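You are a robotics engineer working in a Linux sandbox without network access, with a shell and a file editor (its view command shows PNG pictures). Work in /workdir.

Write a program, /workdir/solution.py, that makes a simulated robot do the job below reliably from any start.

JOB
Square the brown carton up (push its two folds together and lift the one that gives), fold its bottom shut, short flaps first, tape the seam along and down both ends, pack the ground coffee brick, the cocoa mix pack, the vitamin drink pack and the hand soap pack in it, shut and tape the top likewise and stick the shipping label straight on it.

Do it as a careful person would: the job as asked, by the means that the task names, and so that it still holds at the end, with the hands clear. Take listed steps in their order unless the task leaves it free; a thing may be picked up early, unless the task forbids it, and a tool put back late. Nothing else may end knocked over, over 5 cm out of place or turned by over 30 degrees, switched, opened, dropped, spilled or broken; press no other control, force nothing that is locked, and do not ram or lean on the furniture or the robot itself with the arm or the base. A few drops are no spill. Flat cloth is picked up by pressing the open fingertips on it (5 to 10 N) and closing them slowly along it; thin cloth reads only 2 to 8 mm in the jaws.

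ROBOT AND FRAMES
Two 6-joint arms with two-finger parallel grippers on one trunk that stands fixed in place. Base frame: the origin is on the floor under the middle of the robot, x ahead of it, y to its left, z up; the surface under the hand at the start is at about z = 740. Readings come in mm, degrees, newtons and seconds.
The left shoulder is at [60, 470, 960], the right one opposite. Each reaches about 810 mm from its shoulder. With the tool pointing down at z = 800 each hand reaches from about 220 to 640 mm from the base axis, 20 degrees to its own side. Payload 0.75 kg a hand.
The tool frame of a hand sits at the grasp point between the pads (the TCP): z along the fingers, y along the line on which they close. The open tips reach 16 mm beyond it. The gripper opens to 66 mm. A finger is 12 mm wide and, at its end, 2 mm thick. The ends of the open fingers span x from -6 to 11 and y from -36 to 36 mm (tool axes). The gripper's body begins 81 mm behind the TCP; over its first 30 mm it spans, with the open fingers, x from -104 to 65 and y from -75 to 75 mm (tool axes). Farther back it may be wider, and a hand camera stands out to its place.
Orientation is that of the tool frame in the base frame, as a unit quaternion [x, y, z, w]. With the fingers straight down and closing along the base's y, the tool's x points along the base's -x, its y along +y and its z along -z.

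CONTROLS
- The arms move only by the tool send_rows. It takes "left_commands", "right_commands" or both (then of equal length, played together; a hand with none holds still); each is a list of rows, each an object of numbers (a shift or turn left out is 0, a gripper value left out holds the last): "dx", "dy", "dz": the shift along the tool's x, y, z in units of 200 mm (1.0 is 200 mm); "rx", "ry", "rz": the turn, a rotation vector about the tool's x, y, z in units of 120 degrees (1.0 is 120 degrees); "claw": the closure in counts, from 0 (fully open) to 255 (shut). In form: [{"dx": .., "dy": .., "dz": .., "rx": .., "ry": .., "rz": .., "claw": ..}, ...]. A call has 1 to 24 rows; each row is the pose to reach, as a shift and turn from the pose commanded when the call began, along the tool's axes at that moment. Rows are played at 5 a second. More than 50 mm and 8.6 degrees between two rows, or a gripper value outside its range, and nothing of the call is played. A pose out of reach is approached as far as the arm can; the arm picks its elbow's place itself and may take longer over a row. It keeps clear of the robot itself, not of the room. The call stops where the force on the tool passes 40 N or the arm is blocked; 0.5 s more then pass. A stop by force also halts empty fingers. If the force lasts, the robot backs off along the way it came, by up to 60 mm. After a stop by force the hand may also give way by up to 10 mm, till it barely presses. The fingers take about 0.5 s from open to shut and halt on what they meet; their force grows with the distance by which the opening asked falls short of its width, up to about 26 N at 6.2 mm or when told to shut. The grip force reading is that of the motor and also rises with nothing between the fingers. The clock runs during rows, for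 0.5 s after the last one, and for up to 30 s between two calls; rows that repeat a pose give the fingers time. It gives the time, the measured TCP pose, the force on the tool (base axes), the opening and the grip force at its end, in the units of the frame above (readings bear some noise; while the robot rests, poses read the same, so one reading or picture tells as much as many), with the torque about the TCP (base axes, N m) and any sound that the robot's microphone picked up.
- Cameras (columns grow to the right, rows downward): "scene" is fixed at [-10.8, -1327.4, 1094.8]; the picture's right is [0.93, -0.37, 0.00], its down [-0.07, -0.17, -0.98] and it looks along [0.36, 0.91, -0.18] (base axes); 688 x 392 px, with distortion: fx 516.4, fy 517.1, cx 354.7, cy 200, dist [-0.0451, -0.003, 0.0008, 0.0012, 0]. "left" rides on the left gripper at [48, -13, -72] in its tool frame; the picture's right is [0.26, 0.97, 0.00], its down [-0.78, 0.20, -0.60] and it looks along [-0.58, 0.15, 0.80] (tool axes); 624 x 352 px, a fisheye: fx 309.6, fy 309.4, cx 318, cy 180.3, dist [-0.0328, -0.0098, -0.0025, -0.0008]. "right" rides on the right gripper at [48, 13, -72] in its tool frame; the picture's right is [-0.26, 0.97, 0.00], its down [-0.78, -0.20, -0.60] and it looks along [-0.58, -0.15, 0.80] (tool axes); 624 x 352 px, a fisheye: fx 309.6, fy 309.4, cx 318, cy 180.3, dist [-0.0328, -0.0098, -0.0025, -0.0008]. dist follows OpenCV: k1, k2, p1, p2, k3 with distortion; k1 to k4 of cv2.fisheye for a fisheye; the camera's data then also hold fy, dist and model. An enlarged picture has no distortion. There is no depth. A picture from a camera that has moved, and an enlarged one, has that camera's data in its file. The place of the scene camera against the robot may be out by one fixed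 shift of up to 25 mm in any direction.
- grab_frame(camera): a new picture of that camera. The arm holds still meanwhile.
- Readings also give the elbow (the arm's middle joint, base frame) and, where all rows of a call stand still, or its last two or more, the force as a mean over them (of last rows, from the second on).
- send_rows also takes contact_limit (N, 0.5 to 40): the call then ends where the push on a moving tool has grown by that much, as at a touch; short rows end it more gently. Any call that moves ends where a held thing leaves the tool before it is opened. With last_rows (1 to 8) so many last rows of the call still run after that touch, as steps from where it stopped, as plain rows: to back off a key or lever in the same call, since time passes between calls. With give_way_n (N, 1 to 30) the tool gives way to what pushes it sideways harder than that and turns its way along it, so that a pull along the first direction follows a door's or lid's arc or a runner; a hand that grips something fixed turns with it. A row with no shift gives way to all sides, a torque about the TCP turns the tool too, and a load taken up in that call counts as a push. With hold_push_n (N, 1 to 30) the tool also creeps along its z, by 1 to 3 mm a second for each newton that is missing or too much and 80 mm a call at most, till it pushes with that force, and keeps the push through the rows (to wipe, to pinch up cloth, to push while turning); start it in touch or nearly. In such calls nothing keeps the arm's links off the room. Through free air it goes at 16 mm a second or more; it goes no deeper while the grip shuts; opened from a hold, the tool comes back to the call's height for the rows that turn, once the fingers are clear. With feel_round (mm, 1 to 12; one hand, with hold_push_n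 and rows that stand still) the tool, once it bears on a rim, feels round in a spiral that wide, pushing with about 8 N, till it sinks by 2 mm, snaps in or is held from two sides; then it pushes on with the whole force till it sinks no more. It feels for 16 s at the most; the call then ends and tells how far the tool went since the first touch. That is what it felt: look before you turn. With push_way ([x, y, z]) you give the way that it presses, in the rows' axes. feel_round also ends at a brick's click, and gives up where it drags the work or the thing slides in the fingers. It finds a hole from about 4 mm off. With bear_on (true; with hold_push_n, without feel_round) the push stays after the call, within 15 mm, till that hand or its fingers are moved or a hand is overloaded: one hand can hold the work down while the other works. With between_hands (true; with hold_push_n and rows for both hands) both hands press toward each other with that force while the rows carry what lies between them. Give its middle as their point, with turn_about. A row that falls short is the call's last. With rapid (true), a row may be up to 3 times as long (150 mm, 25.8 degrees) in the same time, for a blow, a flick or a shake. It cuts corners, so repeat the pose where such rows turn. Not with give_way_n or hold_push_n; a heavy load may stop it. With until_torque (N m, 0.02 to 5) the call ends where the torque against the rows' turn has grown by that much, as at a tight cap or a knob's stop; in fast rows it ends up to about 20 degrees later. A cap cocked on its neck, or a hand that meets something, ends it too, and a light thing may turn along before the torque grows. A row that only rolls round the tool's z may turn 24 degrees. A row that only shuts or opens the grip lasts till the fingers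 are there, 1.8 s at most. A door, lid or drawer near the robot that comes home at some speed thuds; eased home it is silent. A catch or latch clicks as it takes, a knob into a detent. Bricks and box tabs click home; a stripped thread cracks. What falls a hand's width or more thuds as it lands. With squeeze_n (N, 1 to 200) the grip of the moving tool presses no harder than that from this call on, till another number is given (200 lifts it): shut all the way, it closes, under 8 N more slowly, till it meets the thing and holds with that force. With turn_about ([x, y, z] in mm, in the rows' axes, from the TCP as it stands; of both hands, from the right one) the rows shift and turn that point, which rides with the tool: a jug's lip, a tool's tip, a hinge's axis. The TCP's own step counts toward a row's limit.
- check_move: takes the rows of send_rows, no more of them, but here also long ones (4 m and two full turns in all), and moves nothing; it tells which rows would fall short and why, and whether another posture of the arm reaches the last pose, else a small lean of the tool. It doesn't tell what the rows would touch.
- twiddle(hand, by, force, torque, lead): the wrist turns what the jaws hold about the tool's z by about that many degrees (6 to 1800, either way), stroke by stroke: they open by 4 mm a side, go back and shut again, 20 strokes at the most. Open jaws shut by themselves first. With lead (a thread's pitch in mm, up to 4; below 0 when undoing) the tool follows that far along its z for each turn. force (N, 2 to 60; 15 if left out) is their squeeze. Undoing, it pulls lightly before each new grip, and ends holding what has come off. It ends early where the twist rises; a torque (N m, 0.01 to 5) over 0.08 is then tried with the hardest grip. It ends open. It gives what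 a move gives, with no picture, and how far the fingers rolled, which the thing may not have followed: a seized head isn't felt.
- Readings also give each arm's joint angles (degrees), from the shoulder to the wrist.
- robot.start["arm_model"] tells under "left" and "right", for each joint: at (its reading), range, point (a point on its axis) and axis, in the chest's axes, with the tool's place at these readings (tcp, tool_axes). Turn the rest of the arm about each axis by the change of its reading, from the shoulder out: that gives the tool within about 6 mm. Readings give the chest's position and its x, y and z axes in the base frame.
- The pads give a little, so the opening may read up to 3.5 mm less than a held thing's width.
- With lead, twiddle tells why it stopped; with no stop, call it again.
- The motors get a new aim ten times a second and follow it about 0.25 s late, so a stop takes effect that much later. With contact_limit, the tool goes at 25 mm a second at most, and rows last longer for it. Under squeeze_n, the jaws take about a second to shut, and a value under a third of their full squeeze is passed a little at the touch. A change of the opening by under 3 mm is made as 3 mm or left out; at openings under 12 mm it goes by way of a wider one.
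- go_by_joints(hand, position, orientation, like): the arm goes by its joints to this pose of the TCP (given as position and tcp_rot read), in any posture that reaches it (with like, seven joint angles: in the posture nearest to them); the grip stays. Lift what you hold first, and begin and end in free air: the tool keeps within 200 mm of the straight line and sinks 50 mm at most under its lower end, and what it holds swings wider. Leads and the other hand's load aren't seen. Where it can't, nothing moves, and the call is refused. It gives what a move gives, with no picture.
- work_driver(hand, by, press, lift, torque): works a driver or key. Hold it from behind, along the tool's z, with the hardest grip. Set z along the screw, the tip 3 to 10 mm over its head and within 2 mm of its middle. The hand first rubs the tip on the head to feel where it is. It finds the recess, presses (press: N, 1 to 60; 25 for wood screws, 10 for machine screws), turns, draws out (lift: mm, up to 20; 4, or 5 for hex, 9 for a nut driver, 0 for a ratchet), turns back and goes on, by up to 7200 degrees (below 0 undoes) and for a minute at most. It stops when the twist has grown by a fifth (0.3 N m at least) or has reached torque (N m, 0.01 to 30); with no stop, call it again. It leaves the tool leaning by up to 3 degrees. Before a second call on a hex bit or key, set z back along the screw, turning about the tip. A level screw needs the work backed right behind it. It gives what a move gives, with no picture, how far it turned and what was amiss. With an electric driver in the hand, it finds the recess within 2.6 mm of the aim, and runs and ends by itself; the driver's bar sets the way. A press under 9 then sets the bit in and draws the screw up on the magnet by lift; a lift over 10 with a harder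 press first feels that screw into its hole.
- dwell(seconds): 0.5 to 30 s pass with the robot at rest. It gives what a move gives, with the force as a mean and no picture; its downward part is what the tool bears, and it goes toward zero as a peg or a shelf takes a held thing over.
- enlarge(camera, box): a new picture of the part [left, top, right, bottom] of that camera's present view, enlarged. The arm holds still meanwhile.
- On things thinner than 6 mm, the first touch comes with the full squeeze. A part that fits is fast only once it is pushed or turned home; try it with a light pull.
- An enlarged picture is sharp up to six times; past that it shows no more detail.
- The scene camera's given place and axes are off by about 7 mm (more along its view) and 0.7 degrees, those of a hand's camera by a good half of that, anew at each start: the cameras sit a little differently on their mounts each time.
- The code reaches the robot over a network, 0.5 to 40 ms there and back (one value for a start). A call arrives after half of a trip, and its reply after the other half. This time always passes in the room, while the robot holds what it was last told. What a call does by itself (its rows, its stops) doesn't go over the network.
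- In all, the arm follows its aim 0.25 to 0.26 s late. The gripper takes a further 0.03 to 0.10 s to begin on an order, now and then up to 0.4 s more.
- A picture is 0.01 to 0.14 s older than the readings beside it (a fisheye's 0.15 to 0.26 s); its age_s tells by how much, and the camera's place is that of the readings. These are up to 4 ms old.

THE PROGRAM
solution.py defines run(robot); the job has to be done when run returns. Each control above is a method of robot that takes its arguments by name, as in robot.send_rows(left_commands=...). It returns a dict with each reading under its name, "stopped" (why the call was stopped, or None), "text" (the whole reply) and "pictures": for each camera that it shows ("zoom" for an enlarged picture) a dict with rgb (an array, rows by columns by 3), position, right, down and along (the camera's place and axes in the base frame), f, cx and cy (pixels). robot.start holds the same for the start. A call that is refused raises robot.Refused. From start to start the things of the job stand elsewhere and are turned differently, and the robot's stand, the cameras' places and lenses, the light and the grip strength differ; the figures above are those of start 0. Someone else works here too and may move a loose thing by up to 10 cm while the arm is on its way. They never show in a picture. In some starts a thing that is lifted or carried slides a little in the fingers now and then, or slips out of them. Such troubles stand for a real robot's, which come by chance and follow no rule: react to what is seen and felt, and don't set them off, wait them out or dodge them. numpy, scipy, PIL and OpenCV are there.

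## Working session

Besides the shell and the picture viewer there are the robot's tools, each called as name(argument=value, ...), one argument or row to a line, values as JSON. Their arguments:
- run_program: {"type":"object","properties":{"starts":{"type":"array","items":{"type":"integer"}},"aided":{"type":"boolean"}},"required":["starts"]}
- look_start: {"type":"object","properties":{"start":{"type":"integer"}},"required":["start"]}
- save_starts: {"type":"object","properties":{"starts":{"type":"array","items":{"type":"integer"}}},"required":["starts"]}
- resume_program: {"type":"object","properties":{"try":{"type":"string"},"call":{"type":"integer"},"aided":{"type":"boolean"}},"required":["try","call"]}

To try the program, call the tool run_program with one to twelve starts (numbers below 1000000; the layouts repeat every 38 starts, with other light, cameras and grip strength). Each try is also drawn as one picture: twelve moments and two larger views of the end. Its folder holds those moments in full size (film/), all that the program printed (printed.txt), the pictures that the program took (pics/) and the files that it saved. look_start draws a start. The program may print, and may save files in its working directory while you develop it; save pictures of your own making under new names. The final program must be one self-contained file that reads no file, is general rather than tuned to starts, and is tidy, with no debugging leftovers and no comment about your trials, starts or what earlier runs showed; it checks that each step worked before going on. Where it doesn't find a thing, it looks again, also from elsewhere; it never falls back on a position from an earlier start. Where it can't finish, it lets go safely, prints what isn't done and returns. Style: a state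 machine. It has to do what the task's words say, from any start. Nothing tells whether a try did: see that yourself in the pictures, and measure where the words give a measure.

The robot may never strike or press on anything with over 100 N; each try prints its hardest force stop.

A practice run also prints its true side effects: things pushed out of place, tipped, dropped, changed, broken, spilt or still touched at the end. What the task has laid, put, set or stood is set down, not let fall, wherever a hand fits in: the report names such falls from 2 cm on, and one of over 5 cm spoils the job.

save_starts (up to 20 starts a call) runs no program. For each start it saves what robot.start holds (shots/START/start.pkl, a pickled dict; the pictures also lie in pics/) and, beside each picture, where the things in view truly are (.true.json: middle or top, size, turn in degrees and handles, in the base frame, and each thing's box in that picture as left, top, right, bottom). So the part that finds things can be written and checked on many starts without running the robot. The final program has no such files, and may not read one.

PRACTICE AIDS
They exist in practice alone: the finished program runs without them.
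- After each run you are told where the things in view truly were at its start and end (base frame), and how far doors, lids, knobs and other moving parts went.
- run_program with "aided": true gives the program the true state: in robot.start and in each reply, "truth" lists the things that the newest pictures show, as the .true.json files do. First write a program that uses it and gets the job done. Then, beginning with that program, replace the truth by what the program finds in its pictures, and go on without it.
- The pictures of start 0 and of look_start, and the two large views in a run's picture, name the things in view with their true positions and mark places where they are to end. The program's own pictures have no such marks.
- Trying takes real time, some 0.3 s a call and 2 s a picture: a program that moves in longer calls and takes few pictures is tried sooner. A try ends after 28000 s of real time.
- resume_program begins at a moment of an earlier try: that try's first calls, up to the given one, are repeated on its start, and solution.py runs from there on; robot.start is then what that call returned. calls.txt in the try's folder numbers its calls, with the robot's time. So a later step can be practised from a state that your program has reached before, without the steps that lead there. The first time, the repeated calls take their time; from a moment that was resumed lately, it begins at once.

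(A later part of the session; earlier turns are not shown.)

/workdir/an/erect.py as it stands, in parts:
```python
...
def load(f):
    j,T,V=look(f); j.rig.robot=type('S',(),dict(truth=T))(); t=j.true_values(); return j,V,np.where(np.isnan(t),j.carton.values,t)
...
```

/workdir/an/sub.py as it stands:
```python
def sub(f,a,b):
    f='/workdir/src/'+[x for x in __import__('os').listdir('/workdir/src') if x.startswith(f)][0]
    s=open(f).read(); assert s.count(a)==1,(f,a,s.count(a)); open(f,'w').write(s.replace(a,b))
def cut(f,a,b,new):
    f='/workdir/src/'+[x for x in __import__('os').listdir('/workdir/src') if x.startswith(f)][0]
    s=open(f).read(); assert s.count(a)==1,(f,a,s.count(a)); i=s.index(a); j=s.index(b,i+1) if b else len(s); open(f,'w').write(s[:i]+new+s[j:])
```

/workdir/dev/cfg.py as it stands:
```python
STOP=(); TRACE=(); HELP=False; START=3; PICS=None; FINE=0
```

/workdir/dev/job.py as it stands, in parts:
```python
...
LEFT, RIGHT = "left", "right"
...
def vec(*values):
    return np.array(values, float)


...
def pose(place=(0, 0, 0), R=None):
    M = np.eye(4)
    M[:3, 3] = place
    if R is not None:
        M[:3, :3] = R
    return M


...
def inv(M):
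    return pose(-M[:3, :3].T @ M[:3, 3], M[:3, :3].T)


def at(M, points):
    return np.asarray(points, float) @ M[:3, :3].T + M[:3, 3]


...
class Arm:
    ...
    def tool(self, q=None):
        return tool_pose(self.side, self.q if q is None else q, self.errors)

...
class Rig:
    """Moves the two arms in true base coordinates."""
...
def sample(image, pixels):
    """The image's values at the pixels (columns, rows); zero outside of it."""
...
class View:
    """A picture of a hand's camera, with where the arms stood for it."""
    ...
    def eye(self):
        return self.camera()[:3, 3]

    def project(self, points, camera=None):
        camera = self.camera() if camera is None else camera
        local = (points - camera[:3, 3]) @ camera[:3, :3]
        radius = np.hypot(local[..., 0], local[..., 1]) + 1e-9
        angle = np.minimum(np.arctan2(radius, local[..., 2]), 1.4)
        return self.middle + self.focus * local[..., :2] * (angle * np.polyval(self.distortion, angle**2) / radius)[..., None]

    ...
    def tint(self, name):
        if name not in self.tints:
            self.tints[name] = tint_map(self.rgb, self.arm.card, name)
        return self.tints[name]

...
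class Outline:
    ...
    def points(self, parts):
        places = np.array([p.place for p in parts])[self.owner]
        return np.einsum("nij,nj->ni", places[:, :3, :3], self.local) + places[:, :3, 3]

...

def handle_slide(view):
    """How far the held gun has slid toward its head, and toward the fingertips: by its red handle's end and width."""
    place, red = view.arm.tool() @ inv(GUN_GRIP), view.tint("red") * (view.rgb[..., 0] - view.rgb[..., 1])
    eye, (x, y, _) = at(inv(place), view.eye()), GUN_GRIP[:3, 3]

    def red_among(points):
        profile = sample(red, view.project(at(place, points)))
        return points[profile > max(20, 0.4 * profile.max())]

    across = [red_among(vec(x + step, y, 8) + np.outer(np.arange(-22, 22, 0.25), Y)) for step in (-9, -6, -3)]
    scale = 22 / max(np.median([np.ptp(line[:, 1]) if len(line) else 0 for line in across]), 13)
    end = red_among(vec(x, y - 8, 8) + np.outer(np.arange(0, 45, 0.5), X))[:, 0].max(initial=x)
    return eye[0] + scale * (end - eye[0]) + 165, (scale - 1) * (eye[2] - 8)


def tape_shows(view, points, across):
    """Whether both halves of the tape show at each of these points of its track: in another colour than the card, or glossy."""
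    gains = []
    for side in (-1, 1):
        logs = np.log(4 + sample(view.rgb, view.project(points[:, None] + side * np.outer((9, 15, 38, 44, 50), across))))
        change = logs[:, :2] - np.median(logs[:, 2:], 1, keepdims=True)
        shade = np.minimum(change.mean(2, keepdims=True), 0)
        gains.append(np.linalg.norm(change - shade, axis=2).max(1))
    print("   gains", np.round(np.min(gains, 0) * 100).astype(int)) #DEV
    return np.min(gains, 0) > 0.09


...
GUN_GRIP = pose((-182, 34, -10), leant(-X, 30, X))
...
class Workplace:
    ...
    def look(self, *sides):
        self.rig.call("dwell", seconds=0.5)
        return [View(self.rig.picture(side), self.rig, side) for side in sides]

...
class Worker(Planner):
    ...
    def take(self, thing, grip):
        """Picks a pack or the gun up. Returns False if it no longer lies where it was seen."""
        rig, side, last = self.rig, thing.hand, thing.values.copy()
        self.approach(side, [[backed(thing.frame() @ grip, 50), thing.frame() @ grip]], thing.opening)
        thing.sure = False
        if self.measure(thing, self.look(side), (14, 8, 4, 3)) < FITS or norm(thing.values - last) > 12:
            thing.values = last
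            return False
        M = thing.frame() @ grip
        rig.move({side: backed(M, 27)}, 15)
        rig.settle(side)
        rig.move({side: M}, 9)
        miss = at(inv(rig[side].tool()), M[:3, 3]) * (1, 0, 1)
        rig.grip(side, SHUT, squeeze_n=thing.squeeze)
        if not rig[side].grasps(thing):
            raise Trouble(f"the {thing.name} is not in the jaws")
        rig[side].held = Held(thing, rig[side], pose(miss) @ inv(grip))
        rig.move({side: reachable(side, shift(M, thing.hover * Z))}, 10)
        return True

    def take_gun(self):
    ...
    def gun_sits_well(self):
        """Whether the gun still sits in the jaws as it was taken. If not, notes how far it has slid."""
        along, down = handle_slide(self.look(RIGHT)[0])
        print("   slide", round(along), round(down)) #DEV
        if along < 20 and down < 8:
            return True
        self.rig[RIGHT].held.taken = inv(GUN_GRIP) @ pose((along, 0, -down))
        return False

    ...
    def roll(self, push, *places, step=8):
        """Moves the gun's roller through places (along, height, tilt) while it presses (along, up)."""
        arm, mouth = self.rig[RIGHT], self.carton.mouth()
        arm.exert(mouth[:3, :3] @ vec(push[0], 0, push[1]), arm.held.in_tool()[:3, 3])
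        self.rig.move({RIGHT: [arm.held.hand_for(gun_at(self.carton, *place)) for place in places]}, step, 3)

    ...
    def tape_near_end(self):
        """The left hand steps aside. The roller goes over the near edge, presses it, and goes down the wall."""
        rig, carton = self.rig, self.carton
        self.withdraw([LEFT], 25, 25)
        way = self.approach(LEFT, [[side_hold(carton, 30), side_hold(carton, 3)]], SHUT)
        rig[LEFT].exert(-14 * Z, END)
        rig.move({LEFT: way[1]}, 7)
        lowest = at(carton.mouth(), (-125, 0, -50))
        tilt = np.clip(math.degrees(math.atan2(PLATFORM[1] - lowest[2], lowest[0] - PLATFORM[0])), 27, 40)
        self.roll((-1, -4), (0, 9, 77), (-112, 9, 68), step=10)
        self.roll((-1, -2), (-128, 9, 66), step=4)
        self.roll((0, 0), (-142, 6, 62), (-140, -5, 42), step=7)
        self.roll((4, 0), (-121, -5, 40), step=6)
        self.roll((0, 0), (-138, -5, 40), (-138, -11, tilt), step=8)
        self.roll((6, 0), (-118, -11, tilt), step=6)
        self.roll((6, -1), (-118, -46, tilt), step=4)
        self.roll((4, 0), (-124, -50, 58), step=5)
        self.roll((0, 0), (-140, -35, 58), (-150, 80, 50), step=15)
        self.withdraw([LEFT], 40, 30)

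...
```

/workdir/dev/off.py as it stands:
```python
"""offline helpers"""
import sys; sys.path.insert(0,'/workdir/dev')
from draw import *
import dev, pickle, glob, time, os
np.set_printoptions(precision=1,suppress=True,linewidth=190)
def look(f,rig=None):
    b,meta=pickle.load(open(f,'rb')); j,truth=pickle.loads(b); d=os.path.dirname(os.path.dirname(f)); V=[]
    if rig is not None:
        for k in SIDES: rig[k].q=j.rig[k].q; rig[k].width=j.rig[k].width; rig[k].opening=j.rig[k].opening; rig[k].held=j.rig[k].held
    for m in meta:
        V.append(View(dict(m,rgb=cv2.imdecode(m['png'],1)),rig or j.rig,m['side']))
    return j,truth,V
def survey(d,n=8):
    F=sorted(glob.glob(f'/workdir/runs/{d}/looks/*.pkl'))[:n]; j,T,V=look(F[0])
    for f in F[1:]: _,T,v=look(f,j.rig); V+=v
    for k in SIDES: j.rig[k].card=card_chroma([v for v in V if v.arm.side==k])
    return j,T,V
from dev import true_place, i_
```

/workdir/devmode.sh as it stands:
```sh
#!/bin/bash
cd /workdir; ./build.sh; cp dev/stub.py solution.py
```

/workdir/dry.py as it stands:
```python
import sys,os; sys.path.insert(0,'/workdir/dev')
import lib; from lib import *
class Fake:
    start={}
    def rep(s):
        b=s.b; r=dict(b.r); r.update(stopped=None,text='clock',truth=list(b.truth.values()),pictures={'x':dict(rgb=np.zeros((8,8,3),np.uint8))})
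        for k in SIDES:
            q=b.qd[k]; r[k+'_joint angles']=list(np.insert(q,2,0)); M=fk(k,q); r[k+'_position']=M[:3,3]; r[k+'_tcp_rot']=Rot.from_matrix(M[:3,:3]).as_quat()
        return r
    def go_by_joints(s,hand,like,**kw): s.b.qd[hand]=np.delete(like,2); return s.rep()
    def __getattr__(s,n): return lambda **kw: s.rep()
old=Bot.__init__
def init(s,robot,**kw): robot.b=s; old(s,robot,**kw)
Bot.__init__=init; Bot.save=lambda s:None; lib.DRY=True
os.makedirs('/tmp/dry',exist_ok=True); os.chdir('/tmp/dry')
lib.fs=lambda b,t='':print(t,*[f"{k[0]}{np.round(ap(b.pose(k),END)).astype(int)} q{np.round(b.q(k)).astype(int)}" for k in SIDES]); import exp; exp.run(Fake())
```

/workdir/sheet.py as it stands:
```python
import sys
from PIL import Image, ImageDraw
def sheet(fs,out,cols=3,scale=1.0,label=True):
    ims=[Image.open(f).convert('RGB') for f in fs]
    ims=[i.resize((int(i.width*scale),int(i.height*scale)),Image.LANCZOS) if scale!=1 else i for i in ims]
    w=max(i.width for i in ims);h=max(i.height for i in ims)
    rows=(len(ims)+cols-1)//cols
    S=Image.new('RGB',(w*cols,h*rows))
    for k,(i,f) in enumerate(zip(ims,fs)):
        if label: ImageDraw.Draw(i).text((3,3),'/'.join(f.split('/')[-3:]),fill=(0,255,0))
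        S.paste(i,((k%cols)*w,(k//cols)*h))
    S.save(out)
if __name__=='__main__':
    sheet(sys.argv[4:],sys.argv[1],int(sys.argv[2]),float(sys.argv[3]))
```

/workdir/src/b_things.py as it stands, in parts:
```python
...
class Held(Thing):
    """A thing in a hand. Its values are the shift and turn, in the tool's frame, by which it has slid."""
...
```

```bash
cd /workdir && sed -n 1,75p src/d_sight.py; cat an/hs.py; grep -n "TAPE_WAY\|^GUN_GRIP\|^ROLLER" src/*.py | head; sed -n '/^def gun_at/,/^def [a-z]/p' src/e_ways.py
```

```text
# ---------------------------------------------------------------------------------------------
# Measuring in pictures
# ---------------------------------------------------------------------------------------------

def above(value, limit, softness):
    return np.clip(0.5 + (value - limit) / softness, 0, 1)


def chroma(rgb):
    logs = np.log(rgb + 4)
    return logs[..., 0] - logs[..., 1], logs[..., 1] - logs[..., 2]


def card_chroma(views, carton=None):
    """The carton's colour as one camera shows it: the densest bright tan in its pictures, or on the flat carton."""
    rgb = np.concatenate([view.rgb.reshape(-1, 3) for view in views])
    if carton:
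        points = at(carton.frame(), list(itertools.product(range(-100, 251, 5), range(-115, 116, 5), [10])))
        rgb = np.concatenate([sample(view.rgb, view.project(points[view.sees(points)])) for view in views])
    rgb = rgb[(rgb[:, 0] > 110) & (rgb[:, 0] < 248)]
    counts, a_bins, b_bins = np.histogram2d(*chroma(rgb), (40, 36), ((0.13, 0.33), (0.26, 0.44)), weights=rgb[:, 1] ** 2)
    i, j = np.unravel_index(cv2.GaussianBlur(counts, (0, 0), 1.5).argmax(), counts.shape)
    return (a_bins[i] + 0.0025, b_bins[j] + 0.0025) if counts.any() else views[0].arm.card


def tint_map(rgb, card, tint):
    """How much each pixel has the named colour, 0 to 1. Colours are told relative to the carton's."""
    a, b = chroma(rgb)
    burnt = rgb.min(2) > 235
    a, b, light = np.where(burnt, -0.21, a - card[0]), np.where(burnt, -0.31, b - card[1]), rgb.max(2)
    redness = a - 0.75 * b
    border = 0.2 * b + 0.17 - 0.22 * above(rgb[..., 0], 243, 10)    # of yellow and orange; glare cuts the red off
    tests = {
        "card": lambda: (above(0.06, redness, 0.04), above(b, -0.11, 0.05), above(0.2, b, 0.1), above(a, -0.26, 0.1)),
        "wood": lambda: (above(redness, 0.06, 0.04), above(0.32, redness, 0.1), above(0.22, b, 0.1), above(b, -0.3, 0.1)),
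        "yellow": lambda: (above(-0.15, redness, 0.06), above(b, 0.1, 0.1), above(border, a, 0.05), above(a, -0.28, 0.08)),
        "orange": lambda: (above(b, 0.11, 0.06), above(a, border, 0.05), above(b + 0.22, a, 0.1)),
        "tape": lambda: (above(b, 0.11, 0.06), above(a, 0.2 * b - 0.05, 0.05), above(b + 0.15, a, 0.1)),
        "purple": lambda: (above(-0.5, b, 0.15), above(redness, 0.33, 0.1)),
        "green": lambda: (above(-0.36, a, 0.15), above(b, -0.3, 0.1)),
        "red": lambda: (above(redness, 0.5, 0.2), above(0.25, b, 0.1), above(b, -0.5, 0.1)),
        "white": lambda: (above(-0.19, b, 0.06), above(-0.12, a, 0.06), above(a, -0.36, 0.06), above(light, 160, 40)),
    }[tint]()
    result = np.prod(tests + (above(light, 30, 20),), axis=0).astype(np.float32)
    return result if tint in ("card", "wood", "red") else without_lettering(result)


def without_lettering(shares):
    """Fills each patch of a tint up to its convex hull."""
    mask = cv2.morphologyEx((shares > 0.5).astype(np.uint8), cv2.MORPH_OPEN, np.ones((3, 3)))
    mask = cv2.morphologyEx(mask, cv2.MORPH_CLOSE, cv2.getStructuringElement(cv2.MORPH_ELLIPSE, (9, 9)))
    filled = np.zeros_like(shares)
    for patch in cv2.findContours(mask, cv2.RETR_EXTERNAL, cv2.CHAIN_APPROX_SIMPLE)[0]:
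        cv2.fillConvexPoly(filled, cv2.convexHull(patch), 1)
    return np.maximum(shares, cv2.erode(filled, np.ones((3, 3))))


def sample(image, pixels):
    """The image's values at the pixels (columns, rows); zero outside of it."""
    shape, count = pixels.shape[:-1], pixels.size // 2
    grid = np.zeros((-(-max(count, 1) // 1000) * 1000, 2), np.float32)
    grid[:count] = np.clip(pixels.reshape(-1, 2), -9, 9999)
    values = cv2.remap(image, grid.reshape(-1, 1000, 2), None, cv2.INTER_LINEAR)
    return values.reshape(-1, *image.shape[2:])[:count].reshape(shape + image.shape[2:])


class View:
    """A picture of a hand's camera, with where the arms stood for it."""

    def __init__(self, picture, rig, side):
        self.arm, self.q = rig[side], rig[side].q.copy()
        self.rgb = cv2.GaussianBlur(picture["rgb"].astype(np.float32), (0, 0), 0.7)
        self.focus, self.middle = vec(picture["f"], picture["fy"]), vec(picture["cx"], picture["cy"])
import sys; sys.path.insert(0,'/workdir/dev')
from off import *
import re
for f in sorted(sum((glob.glob(f'runs/{r}*/looks/*') for r in sys.argv[1:]),[])):
    b,meta=pickle.load(open(f,'rb'))
    if meta[0]['side']!='right' or b.count(b'Held')==0: continue
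    try: j,T,V=look(f)
    except Exception as e: continue
    a=j.rig[RIGHT]
    if not a.held or a.held.name!='tape gun': continue
    t=T['red tape gun']; M=inv(a.tool()); c,hd=at(M,t['centre']),at(M,t['handles'][0]); d=unit((c-hd)*(1,0,1))
    print(f[5:-4].replace('/looks/','@'),'pivot %.0f true %.0f %.0f'%(np.degrees(np.arctan2(d[2],d[0]))-30,53+hd@d,10-(hd[0]*d[2]-hd[2]*d[0])),'seen',np.round(handle_slide(V[0])))
src/e_ways.py:123:GUN_GRIP = pose((-182, 34, -10), leant(-X, 30, X))
src/e_ways.py:124:ROLLER = 13     # how high the roller's middle is over the carton's mouth while it rolls on the flaps
src/e_ways.py:125:TAPE_WAY = ((135, 32, 80), (145, 5, 85), (145, -48, 85), (120, 35, 82), (0, 13, 77), (-130, 13, 66), (-125, -50, 36))
src/g_plan.py:17:    return ways + [(RIGHT, gun_at(carton, *place) @ GUN_GRIP) for place in ((165, 5, 85), TAPE_WAY[-1])]
src/h_skills.py:320:        self.approach(RIGHT, [[held.hand_for(gun_at(carton, *place)) for place in TAPE_WAY]], step=24)
src/h_skills.py:323:        self.aim_gun(TAPE_WAY[0])
src/h_skills.py:324:        self.roll((0, 0), *TAPE_WAY[1:3], step=15)
src/h_skills.py:328:        self.roll((-2, 1), (112, 8, 86), TAPE_WAY[3], step=6)
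def gun_at(carton, along, height, tilt):
    """The gun's pose with its roller on the seam's line and its handle raised by tilt from the near side."""
    return carton.mouth() @ pose((along, 0, height), rot(Y, tilt) @ rot(X, 90))


def half_turn_way(carton, side):
```

```bash
cd /workdir && sed -n 75,110p src/d_sight.py; cat > an/hs2.py <<'EOF'
"""handle_slide on the raw pictures of a final-program run"""
import sys,glob,json; sys.path.insert(0,'/workdir/dev')
from job import *
import pickle
class R: start=pickle.load(open('/workdir/shots/0/start.pkl','rb'))
rig=Rig(R)
out=[]
for run in sys.argv[1:]:
    for f in sorted(glob.glob(f'/workdir/runs/{run}/pics/*_right.png'),key=lambda f:int(f.split('/')[-1].split('_')[0])):
        rgb=cv2.imread(f)[...,::-1]
        red=(rgb[...,0]>1.9*rgb[...,1].astype(float))&(rgb[...,0]>70)
        if red[130:260,230:400].mean()<.06: continue
        p=json.load(open(f[:-4]+'.json')); p['rgb']=rgb
        v=View(p,rig,RIGHT); print(run,f.split('/')[-1],round(red[130:260,230:400].mean(),2),np.round(handle_slide(v)))
EOF
python3 an/hs2.py 115_start39 115_start41
```

```text
        self.focus, self.middle = vec(picture["f"], picture["fy"]), vec(picture["cx"], picture["cy"])
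        self.distortion = np.r_[picture["dist"][::-1], 1]
        self.jitter = np.zeros(6)
        self.tints = {}
        self.free = self.free_pixels(rig)

    def camera(self, errors=None, jitter=None):
        jitter = self.jitter if jitter is None else jitter
        errors = self.arm.errors if errors is None else errors
        return camera_pose(self.arm.side, self.q, errors) @ pose(jitter[:3], turn_matrix(jitter[3:]))

    def eye(self):
        return self.camera()[:3, 3]

    def project(self, points, camera=None):
        camera = self.camera() if camera is None else camera
        local = (points - camera[:3, 3]) @ camera[:3, :3]
        radius = np.hypot(local[..., 0], local[..., 1]) + 1e-9
        angle = np.minimum(np.arctan2(radius, local[..., 2]), 1.4)
        return self.middle + self.focus * local[..., :2] * (angle * np.polyval(self.distortion, angle**2) / radius)[..., None]

    def rays(self, pixels):
        flat = (pixels - self.middle) / self.focus
        radius = np.linalg.norm(flat, axis=-1) + 1e-9
        angle = np.minimum(radius, 1.2)
        for _ in range(8):
            angle = np.minimum(radius / np.polyval(self.distortion, angle**2), 1.4)
        local = np.concatenate([flat * (np.sin(angle) / radius)[..., None], np.cos(angle)[..., None]], -1)
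        return local @ self.camera()[:3, :3].T

    def free_pixels(self, rig):
        """1 where the picture shows neither the robot nor the lens's rim."""
        height, width = self.rgb.shape[:2]
        grid = np.stack(np.meshgrid(np.arange(2, width, 4), np.arange(2, height, 4)), -1).astype(float)
        opening = max(self.arm.width, 0)
        screens = finger_boxes(self.arm.tool(), opening, 2) + rig[other(self.arm.side)].own_boxes()
115_start39 049_right.png 0.14 [19. 47.]
115_start39 306_right.png 0.15 [32. 47.]
115_start39 309_right.png 0.24 [33. 45.]
115_start39 315_right.png 0.27 [2. 1.]
115_start39 323_right.png 0.4 [ 5. 19.]
115_start39 331_right.png 0.36 [ 5. 18.]
115_start39 342_right.png 0.16 [39. 47.]
115_start39 373_right.png 0.16 [32. 47.]
115_start39 376_right.png 0.26 [38. 41.]
115_start39 382_right.png 0.26 [ 3. -2.]
115_start39 390_right.png 0.4 [4. 3.]
115_start39 437_right.png 0.08 [7. 9.]
115_start39 448_right.png 0.15 [39. 47.]
115_start39 752_right.png 0.16 [32. 47.]
115_start39 756_right.png 0.25 [36. 45.]
115_start39 763_right.png 0.28 [1. 0.]
115_start39 770_right.png 0.36 [ 4. 18.]
115_start39 817_right.png 0.07 [ 7. 12.]
115_start39 828_right.png 0.15 [37. 47.]
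115_start41 048_right.png 0.23 [-21.  47.]
115_start41 322_right.png 0.14 [32. 47.]
115_start41 325_right.png 0.27 [23. 43.]
115_start41 332_right.png 0.36 [-17.   0.]
115_start41 340_right.png 0.35 [-18.  15.]
115_start41 348_right.png 0.38 [-18.  13.]
115_start41 359_right.png 0.14 [29. 47.]
115_start41 390_right.png 0.13 [29. 47.]
115_start41 393_right.png 0.27 [18. 43.]
115_start41 400_right.png 0.24 [-17.  -1.]
115_start41 408_right.png 0.35 [-18.   9.]
115_start41 457_right.png 0.13 [-18.   8.]
115_start41 468_right.png 0.13 [27. 47.]
115_start41 776_right.png 0.13 [32. 47.]
115_start41 780_right.png 0.26 [15. 43.]
115_start41 789_right.png 0.5 [-17.  -2.]
115_start41 796_right.png 0.22 [-17.   2.]
115_start41 833_right.png 0.15 [-18.   9.]
115_start41 846_right.png 0.13 [24. 47.]
```

```bash
cd /workdir/runs; python3 ../sheet.py ../pics/s.png 3 0.75 115_start39/pics/{315,323,331,382,390,770}_right.png 115_start41/pics/{332,340,408}_right.png
```

```text
(no output)
```

View /workdir/pics/s.png

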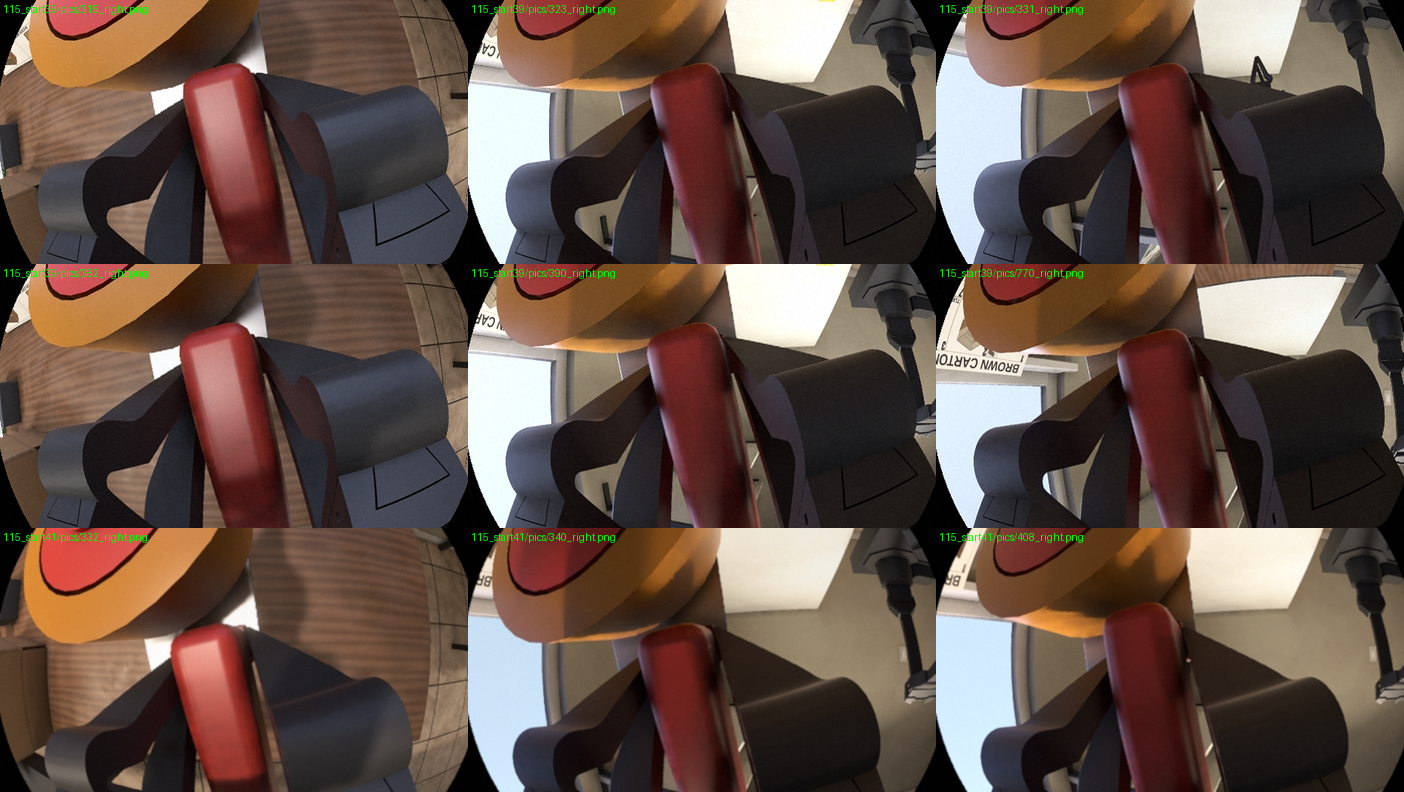

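```bash
cd /workdir && cat > an/hs2.py <<'EOF'
"""handle marks on the raw pictures of a final-program run"""
import sys,glob,json; sys.path.insert(0,'/workdir/dev')
from job import *
import pickle
class R: start=pickle.load(open('/workdir/shots/0/start.pkl','rb'))
rig=Rig(R)
def marks(view):
    place, red = view.arm.tool() @ inv(GUN_GRIP), view.tint("red") * (view.rgb[..., 0] - view.rgb[..., 1])
    eye, (x, y, _) = at(inv(place), view.eye()), GUN_GRIP[:3, 3]
    def red_among(points):
        profile = sample(red, view.project(at(place, points)))
        return points[profile > max(20, 0.4 * profile.max())]
    across = [red_among(vec(x + step, y, 8) + np.outer(np.arange(-22, 22, 0.25), Y)) for step in (-9, -6, -3)]
    lo=np.median([l[:,1].min(initial=99) for l in across]); hi=np.median([l[:,1].max(initial=-99) for l in across])
    end = red_among(vec(x, y - 8, 8) + np.outer(np.arange(0, 45, 0.5), X))[:, 0].max(initial=x)
    return np.round([lo-eye[1],hi-eye[1],end-eye[0]],1)
for run in sys.argv[1:]:
    o=[]
    for f in sorted(glob.glob(f'/workdir/runs/{run}/pics/*_right.png'),key=lambda f:int(f.split('/')[-1].split('_')[0])):
        rgb=cv2.imread(f)[...,::-1]
        red=(rgb[...,0]>1.7*rgb[...,1].astype(float))&(rgb[...,0]>50)
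        if red[170:300,260:330].mean()<.3: continue
        p=json.load(open(f[:-4]+'.json')); p['rgb']=rgb
        v=View(p,rig,RIGHT); m=marks(v)
        if m[0]<-40 or m[0]>-14: continue
        o.append(f"{f.split('/')[-1][:3]}{m.tolist()}".replace(' ',''))
    print(run,' '.join(o))
EOF
python3 an/hs2.py 115_start38 115_start39 115_start40 115_start41 113_start13 110_start13
```

```text
115_start38 
115_start39 
115_start40 
115_start41 
113_start13 
110_start13 
```

```bash
cd /workdir && sed -i 's/if m\[0\]<-40 or m\[0\]>-14: continue/if abs(m[0])>60: continue/' an/hs2.py && python3 an/hs2.py 115_start38 115_start39 115_start40 115_start41 113_start13 110_start13
```

```text
115_start38 341[7.2,15.5,28.4] 353[5.7,30.0,21.4] 360[5.5,29.2,20.9] 399[7.0,30.0,29.9] 713[7.0,15.0,27.4] 716[2.2,15.5,24.4] 724[5.7,30.0,19.9] 731[5.5,29.5,18.9] 769[9.5,32.0,23.4]
115_start39 306[8.7,18.2,25.9] 315[2.7,24.5,12.9] 323[5.2,22.5,12.9] 331[5.5,22.7,12.9] 373[6.7,16.0,25.9] 382[3.0,25.5,14.4] 390[3.0,23.5,14.4] 437[6.7,26.2,15.9] 752[7.7,17.2,25.4] 763[3.0,25.0,12.4] 770[5.7,23.0,11.9] 817[7.5,26.7,15.4]
115_start40 048[-8.8,34.7,-5.6] 328[4.2,17.7,20.4] 335[7.7,30.7,0.4] 343[8.2,28.0,-5.6] 384[10.2,31.5,14.4] 396[5.2,12.5,26.9] 705[2.7,16.2,20.4] 712[7.7,30.7,-5.6] 719[8.2,28.2,-5.6] 756[10.5,30.2,14.9] 810[7.5,29.5,8.4] 817[9.2,29.2,8.4] 856[9.0,29.2,16.9] 910[7.7,30.7,4.9] 917[8.2,30.0,-5.6] 953[10.0,31.0,17.9] 965[5.2,12.7,26.9] 100[7.7,30.7,-5.6] 101[8.2,29.7,-5.6] 104[10.5,29.5,16.4]
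115_start41 322[7.5,15.7,25.9] 325[3.5,17.0,21.4] 332[9.7,31.7,-5.6] 340[12.0,29.5,-5.6] 348[12.7,31.0,-5.6] 390[6.7,15.0,23.9] 393[4.5,18.0,17.9] 400[10.0,32.2,-5.6] 408[11.2,29.7,-5.6] 457[13.2,33.5,-5.6] 776[8.2,16.5,25.9] 780[5.0,18.5,16.4] 789[10.2,32.7,-5.6] 796[10.7,31.7,-5.6] 833[12.5,32.0,-5.6]
113_start13 300[5.2,13.5,28.4] 311[3.0,31.5,26.9] 318[3.7,30.2,25.9] 357[7.0,33.0,26.4] 370[5.7,14.2,29.9]
110_start13 047[3.0,11.2,27.4] 298[5.5,13.5,28.9]
```

```bash
cd /workdir && python3 - <<'EOF'
import sys; sys.path.insert(0,'an')
from sub import *
cut('d','def handle_slide(view):','def tape_shows(','''def handle_marks(view):
    """How far aside of the camera the outer edge of the held gun's red handle shows, and how far ahead its end."""
    place, red = view.arm.tool() @ inv(GUN_GRIP), view.tint("red") * (view.rgb[..., 0] - view.rgb[..., 1])
    eye, (x, y, _) = at(inv(place), view.eye()), GUN_GRIP[:3, 3]

    def last_red(first, direction):
        points = first + np.outer(np.arange(0, 45, 0.25), direction)
        profile = sample(red, view.project(at(place, points)))
        return (points[profile > max(20, 0.4 * profile.max())] @ direction).max(initial=first @ direction)

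    edge = np.median([last_red(vec(x + step, y - 22, 8), Y) for step in (-9, -6, -3)])
    return max(edge - eye[1], 10), last_red(vec(x - 5, edge - 16, 8), X) - eye[0]


''')
sub('h','''        rig[side].held = Held(thing, rig[side], pose(miss) @ inv(grip))
''','''        rig[side].held = Held(thing, rig[side], pose(miss) @ inv(grip))
        if thing is self.gun:
            self.gun.marks = handle_marks(self.look(side)[0])
''')
sub('h','''        along, down = handle_slide(self.look(RIGHT)[0])
        print("   slide", round(along), round(down)) #DEV
        if along < 20 and down < 8:
''','''        (first_edge, first_end), (edge, end) = self.gun.marks, handle_marks(self.look(RIGHT)[0])
        along, down = end * first_edge / edge - first_end, (first_edge / edge - 1) * HANDLE_DEPTH
        print("   slide", round(along), round(down)) #DEV
        if along < 20 and down < 14:
''')
sub('h','''        self.roll((6, -1), (-118, -46, tilt), step=4)
''','''        for push_up, height in ((-1, -46), (0, -4), (-1, -46)):
            self.roll((6, push_up), (-118, height, tilt), step=4)
''')
sub('h','''presses it, and goes down the wall."""''','''presses it, and rubs down the wall twice."""''')
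sub('e','''ROLLER = 13 ''','''HANDLE_DEPTH = 68    # how far the top of the held gun's handle lies below the hand's camera
ROLLER = 13 ''')
EOF
sed -n '/^class Gun/,/^class /p' src/b_things.py; sed -n 120,128p src/e_ways.py
```

```text
class Gun(Thing):
    """The tape gun. Its frame is in the roller's middle, with x from the handle toward the roller."""

    name, tint, top = "tape gun", "red", TABLE + 52
    hand, squeeze, grasp, opening = RIGHT, FULL_SQUEEZE, (16, 27), 48
    weight, centre, pivot, hover = 4.1, vec(-125, 48, 0), -22, 190

    def __init__(self):
        super().__init__(0, 0, 0)

    def frame(self, values=None):
        return flat_pose(*(self.values if values is None else values), TABLE + 29)

    def parts(self, values):
        M = self.frame(values)
        roll = M @ pose((-104, 60, 0))
        return [part(roll, span(76), span(76), (22, 24), "disc", self.tint),
                part(M, (-293, -165), (22.5, 44.5), span(16), "solid", self.tint),
                part(roll, span(100), span(100), (-29, 22)),
                part(M, (-50, 11), (-11, 30), span(56))]


class Carton(Thing):
    return carton.mouth() @ placed(vec(20, 52, height), leant(Y, 40, -Y), END)


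GUN_GRIP = pose((-182, 34, -10), leant(-X, 30, X))
HANDLE_DEPTH = 68    # how far the top of the held gun's handle lies below the hand's camera
ROLLER = 13     # how high the roller's middle is over the carton's mouth while it rolls on the flaps
TAPE_WAY = ((135, 32, 80), (145, 5, 85), (145, -48, 85), (120, 35, 82), (0, 13, 77), (-130, 13, 66), (-125, -50, 36))
```

```bash
cd /workdir && cat src/f_job.py
```

```text
# ---------------------------------------------------------------------------------------------
# What the robot knows of its workplace, and how it looks about
# ---------------------------------------------------------------------------------------------

# Joint angles (left, right) from which the hands' cameras look over the table, with well varied wrists.
SURVEY = (((14, 10, 110, 46, 37, 152), (49, 36, 64, 8, 73, 136)),
          ((52, 35, 67, -8, 71, 103), (-11, 9, 111, 36, 55, 132)),
          ((43, 41, 59, 29, 96, -8), (-38, 27, 99, 50, 107, 11)),
          ((2, -16, 147, 71, 57, -27), (42, 7, 109, 37, 50, 17)),
          ((74, 34, 81, -67, 93, -102), (47, 19, 104, -58, 92, -82)),
          ((65, 17, 97, -53, 23, -106), (37, -33, 160, -86, 37, -17)),
          ((17, 37, 65, 64, 102, 57), (36, 30, 73, 37, 82, 0)),
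          ((15, 5, 85, 0, 85, 15), (-8, 0, 85, 0, 80, -8)))
FITS = 0.45     # the share of a silhouette that has to lie on edges
REST = vec(12, 0, 88, 0, 88, 12)
PLATFORM = 182, 835     # the front and top of what the arms are mounted on
FURNITURE = [box(np.eye(4), (-400, 1500), (-1500, 1500), (TABLE - 200, TABLE)),
             box(np.eye(4), (-400, PLATFORM[0]), (-700, 700), (775, PLATFORM[1]))]


class Workplace:
    """The things on the table, and the means to get about between them and to measure them."""

    def __init__(self, robot):
        self.rig = Rig(robot)
        self.carton, self.gun, self.feeder = Carton(), Gun(), Feeder()
        self.packs = [Pack("ground coffee brick", "yellow", (100, 52, 40), (1, -1)),
                      Pack("cocoa mix pack", "purple", (95, 52, 36), (-1, 1)),
                      Pack("vitamin drink pack", "orange", (85, 45, 30), (1, 1)),
                      Pack("hand soap pack", "green", (70, 45, 30), (-1, -1))]
        self.near_edge = self.left_edge = None
        self.leaflet, self.seen = [], set()

    def things(self):
        return [self.carton, self.gun, self.feeder] + [pack for pack in self.packs if not pack.packed()]

    def obstacles(self, *ignored):
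        ignored += tuple(arm.held.thing for arm in self.rig.arms.values() if arm.held)
        return FURNITURE + self.leaflet + [b for thing in self.things() if thing in self.seen and thing not in ignored
                                           for b in thing.boxes()]

    def approach(self, side, ways, opening=None, step=36):
        """Travels to the beginning of the handiest of some ways, and returns that way."""
        hand, options = skin(hand_boxes(np.eye(4), SHUT), 40), []
        for way in ways:
            if found := self.rig[side].posture_for(way):
                room = min(clearance(at(M, hand), FURNITURE[1:], 15) for M in way)
                options.append((found[0] + 10 * (15 - room), found[1], way))
        trouble = Trouble(f"the {side} arm cannot reach {ways[0][-1][:3, 3].round() if ways else 'its work'}")
        for _, q, way in sorted(options, key=lambda option: option[0])[:4]:
            try:
                self.rig.travel(side, q, self.obstacles(), opening, step)
                return way
            except Stopped:
                raise
            except Trouble as failure:
                trouble = failure
        raise trouble

    def rest(self, *sides):
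        for side in sides:
            if np.abs(self.rig[side].goal_q - REST).max() > 1:
                self.rig.travel(side, REST, self.obstacles())

    def gaze(self, side, points, offsets):
        """Brings a hand's camera to one of the offsets from some points, with as many of them in view as can be."""
        arm, mount = self.rig[side], nominal_mount(side)
        body, obstacles = skin(arm.body(OPEN), 40), self.obstacles() + self.rig[other(side)].boxes()
        fingers, options = finger_boxes(inv(mount), OPEN, 4), []
        for offset, roll, tilt in itertools.product(offsets, range(0, 360, 30), (-14, -4)):
            camera = pose(points.mean(0) + offset, aim(-offset, rot(Z, roll) @ X) @ rot(X, tilt))
            local, M = at(inv(camera), points), camera @ inv(mount)
            shown = (np.abs(np.arctan2(local[:, :2], local[:, 2:])) < (0.9, 0.55)).all(1) & ~hidden(0 * Z, local, fingers)
            if reach(side, M) < 575 and clearance(at(M, body), obstacles, 30) > 25 and arm.posture_for([M]):
                options.append((shown.mean(), M))
        most = max((share for share, _ in options), default=0)
        self.approach(side, [[M] for share, M in options if share > most - 0.1], OPEN)

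    def look(self, *sides):
        self.rig.call("dwell", seconds=0.5)
        return [View(self.rig.picture(side), self.rig, side) for side in sides]

    def measure(self, thing, views, radii=(12, 7, 4, 3), **options):
        """Fits a thing to the views. Returns the share of its silhouette that lies on their edges."""
        screens = [b for o in self.things() if o.name != thing.name and o in self.seen for b in o.boxes()]
        on_edges, in_view = fit(views, [thing], radii, screens, **options).get(thing, (0, 0))
        self.support = on_edges, in_view #DEV
        return on_edges / max(in_view, 25)

    def measure_carton(self, carton, views):
        """Fits the carton to the views, and once more if a flap turns out to stand at quite another angle."""
        share = self.measure(carton, views, (30, 20, 12, 7, 4, 3), plain=0.15)
        if not carton.lies() and not carton.shut():
            values = scanned_flaps(carton, views)
            if (values != carton.values).any():
                carton.values = values
                share = self.measure(carton, views, plain=0.15)
        return share

    def locate(self, thing, side):
        """Looks for a thing that lies on the table: where it was last seen, then from higher up and round about."""
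        last, middle = thing.values.copy(), thing.middle()
        height = 300 if thing is self.carton else 220
        for aside, more in ((0 * X, 0), (0 * X, 110), (110 * Y, 60), (-110 * Y, 60), (-110 * X, 60), (110 * X, 60)):
            target = middle + aside
            home = toward_shoulder(side, target)
            self.gaze(side, thing.landmarks() + aside, [(height + more) * unit(Z + slant * home) for slant in (0.15, 0.5, 0.9)])
            views = self.look(side)
            match = find(thing, views, area_round(target, 340 if thing is self.carton else 260), self.backdrop())
            if abs(wrap(thing.values[2] - last[2])) > 90 and thing.period == 180:
                thing.values = thing.reversed().values
            if match > 0.4 and self.measure(thing, views) > FITS:
                self.seen.add(thing)
                thing.sure = True
                return
            thing.values = last.copy()
        raise Trouble(f"the {thing.name} is not to be seen")

    def inspect(self, *guesses):
        """Measures the opened carton's place and folds from two sides. Guesses are other shapes that it may have."""
        carton, results = self.carton, []
        home = toward_shoulder(RIGHT, carton.mouth()[:3, 3])
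        for distance, slants, enough in ((390, (0.7, 0.5), 0.5), (450, (0.3, 0.5, 1), 0.42)):
            views = []
            for asides in ((20, 35), (-20, -35)):
                self.gaze(RIGHT, carton.landmarks(), [distance * unit(Z + slant * rot(Z, aside) @ home)
                                                      for aside in asides for slant in slants])
                views += self.look(RIGHT)
            for moved in (False, True):
                for shape in (carton, *guesses):
                    twin = shape.changed(search(shape, views) if moved else shape.values)
                    share = self.measure_carton(twin, views)
                    results.append((share - 0.05 * (shape is not carton), twin))
                share, twin = max(results, key=lambda result: result[0])
                if share > (enough if moved else 0.6):
                    carton.values, carton.stance = twin.values, twin.stance
                    self.share = share #DEV
                    return
        raise Trouble("the carton is not to be seen as it should be")

    def tape_gaps(self):
        """The stretches of the tape's track on which the right camera finds a gap, also from a second side."""
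        carton, gaps = self.carton, []
        far, near = ([(end, 0, z) for z in (-10, -27, -43)] for end in (114, -114))
        stretches = {"far end": (far, ((80, 120), [-190], (40, 90, 140)), ((60, 110), [-120], (170, 220))),
                     "near end": (near, ((-90, -140), [-170], (90, 140, 190)), ((-80, -130), (-40, 40), (200, 250))),
                     "seam": ([(along, 0, 2) for along in range(-99, 100, 18)],
                              ((-60, 0), (-100, -160), [300]), ((-150, 120), (0, -60), [260]))}
        for name, (track, *viewpoints) in stretches.items():
            mouth, shown = carton.mouth(), np.zeros(len(track), bool)
            face = np.concatenate([at(mouth, np.add(track, (0, aside, 0))) for aside in (-55, 0, 55)])
            for offsets in viewpoints:
                self.gaze(RIGHT, face, [mouth[:3, :3] @ offset for offset in itertools.product(*offsets)])
                views, twin = self.look(RIGHT), carton.changed(carton.values)
                self.measure(twin, views, plain=0.15)
                shown |= tape_shows(views[0], at(twin.mouth(), track), mouth[:3, 1])
                if shown.all():
                    break
            else:
                gaps.append(name)
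        return gaps

    def look_inside(self):
        """Notes which packs show on the open carton's floor."""
        carton = self.carton
        floor = at(carton.frame(), list(itertools.product(range(-100, 101, 5), range(-65, 66, 5), [40])))
        self.gaze(RIGHT, floor[::13], [vec(x, y, 320) for x in (0, -30) for y in (0, -30)])
        view = self.look(RIGHT)[0]
        pixels = view.project(floor[view.sees(floor, carton.boxes())])
        print("   inside", np.round([25 * sample(view.tint(pack.tint), pixels).sum() / pack.size[0] / pack.size[1] for pack in self.packs], 1)) #DEV
        for pack in (pack for pack in self.packs if not pack.sure):
            inside = 25 * sample(view.tint(pack.tint), pixels).sum() > 0.2 * pack.size[0] * pack.size[1]
            pack.floor = TABLE + Carton.FLOOR * inside

    def backdrop(self):
        return self.leaflet + [box(pose((740, 0, TABLE)), (0, 500), span(2000), span(100))]

    def learn_colours(self, views, carton=None):
        for arm in self.rig.arms.values():
            arm.card = card_chroma([view for view in views if view.arm is arm], carton)
        for view in views:
            view.tints.clear()

    def survey(self):
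        """Finds everything, and learns the errors of the arms and cameras from how the views agree."""
        rig, carton, views = self.rig, self.carton, []
        for postures in SURVEY:
            rig.swing({side: [vec(*q)] for side, q in zip(SIDES, postures)})
            views += self.look(*SIDES)
        self.learn_colours(views)
        if find(carton, views, WHOLE_TABLE) < 0.3:
            raise Trouble("the carton is not to be seen")
        fit(views, [carton], (40, 30, 20, 12, 7, 4), calibrate=True)
        self.learn_colours(views, carton)
        carton.values = max((carton, carton.reversed()), key=lambda twin: slit_darkness(twin, views)).values
        self.near_edge, self.left_edge, self.leaflet = table_limits(views)
        self.seen, taken = {carton}, self.backdrop()
        for thing in self.things()[1:]:
            if find(thing, views, WHOLE_TABLE, taken) > 0.25:
                self.seen.add(thing)
                taken += grown(thing.boxes(), 15)
        self.feeder.values[2] = wrap(self.feeder.values[2], 180)
        fit(views, [thing for thing in self.things() if thing in self.seen - {self.gun}], (12, 8, 5, 3, 3), calibrate=True)
        for thing in self.things():
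            side = RIGHT if thing is self.gun else LEFT
            thing.sure = thing in self.seen
            if not thing.sure:
                thing.values[:2] = SHOULDER[side][:2] + (400, -200 if side == LEFT else -100)
            if not thing.sure or thing is self.gun:
                self.locate(thing, side)
```

```bash
cd /workdir && python3 - <<'EOF'
import sys; sys.path.insert(0,'an')
from sub import *
sub('b','''    weight, centre, pivot, hover = 4.1, vec(-125, 48, 0), -22, 190

    def __init__(self):
        super().__init__(0, 0, 0)
''','''    weight, centre, pivot, hover = 4.1, vec(-125, 48, 0), -22, 190

    def __init__(self):
        super().__init__(0, 0, 0)
        self.marks = None   # how its handle showed when the jaws had shut on it
''')
EOF
./devmode.sh; echo "STOP=(); TRACE=('TAPE_SEAM',); HELP=False; START=3; PICS=None; FINE=0" > dev/cfg.py; timeout 500 python3 an/dry.py 3 2>&1 | tail -5; nproc
```

```text
2766 dev/job.py
                         ~~~~~~~~~~~~^^^^^^^^^^^^^^^^^^^^
      File "/workdir/dev/job.py", line 1266, in handle_marks
        place, red = view.arm.tool() @ inv(GUN_GRIP), view.tint("red") * (view.rgb[..., 0] - view.rgb[..., 1])
                     ^^^^^^^^
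    AttributeError: 'NoneType' object has no attribute 'arm'
2
```

```bash
cd /workdir && grep -n "gun_sits_well\|handle_slide" an/dry.py; sed -n 1,12p an/dry.py
```

```text
"""Whole job offline: ideal arms, perception believes the plan. Reports troubles and tight spots."""
import sys; sys.path.insert(0,'/workdir/dev')
from off import *
import io, contextlib, traceback
from multiprocessing import Pool
HAND=skin(hand_boxes(np.eye(4),SHUT),30)
class DryRig(Rig):
    def play(s,tracks,openings=None,**o):
        j=s.job; s.rows+=max(map(len,tracks.values()))+3
        for k,t in tracks.items():
            a=s[k]
            for q in t[::3]+[t[-1]]:
```

```bash
cd /workdir && sed -i 's/^HAND=skin/job.handle_marks=lambda v:(25,20)\nHAND=skin/' an/dry.py && grep -n "slide\|def " an/dry.py | head -30; timeout 500 python3 an/dry.py 3 2>&1 | tail -5
```

```text
9:    def play(s,tracks,openings=None,**o):
18:    def settle(s,*a,**k): s.rows+=6
19:    def call(s,*a,**k): return {}
21:    def look(s,*sides): s.rig.rows+=6; return [None]
22:    def measure(s,*a,**k): return 1
23:    def locate(s,thing,side):
25:    def inspect(s,*g):
28:    def look_inside(s): pass
29:    def aim_gun(s,place): s.roll((0,0),place,step=10)
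30:    def step(s):
36:def one(f):
42:    c=Counter(j.seq); out=f"{f.split('/')[1]} cpu{time.time()-t:.0f} t{j.rig.rows/5:.0f} sq{i_(j.squaring_spot)} cl{i_(j.closing_spot)} pk{i_(j.packing_spot)} room{c['MAKE_ROOM']} slide{c['SLIDE_CARTON']} pack{c['FETCH_PACK']} way{c['CLEAR_WAY']} "
Traceback (most recent call last):
  File "/workdir/an/dry.py", line 6, in <module>
    job.handle_marks=lambda v:(25,20)
    ^^^
NameError: name 'job' is not defined. Did you mean: 'Job'?
```

```bash
cd /workdir && sed -i 's/^job.handle_marks=/import job; job.handle_marks=/' an/dry.py && timeout 500 python3 an/dry.py 3 2>&1 | tail -5
```

```text
096_start3 cpu50 t1206 sq[335,-125,-90] cl[360,-80,-18] pk[335,30,-10] room5 slide2 pack4 way2 
       slide 0 0
```

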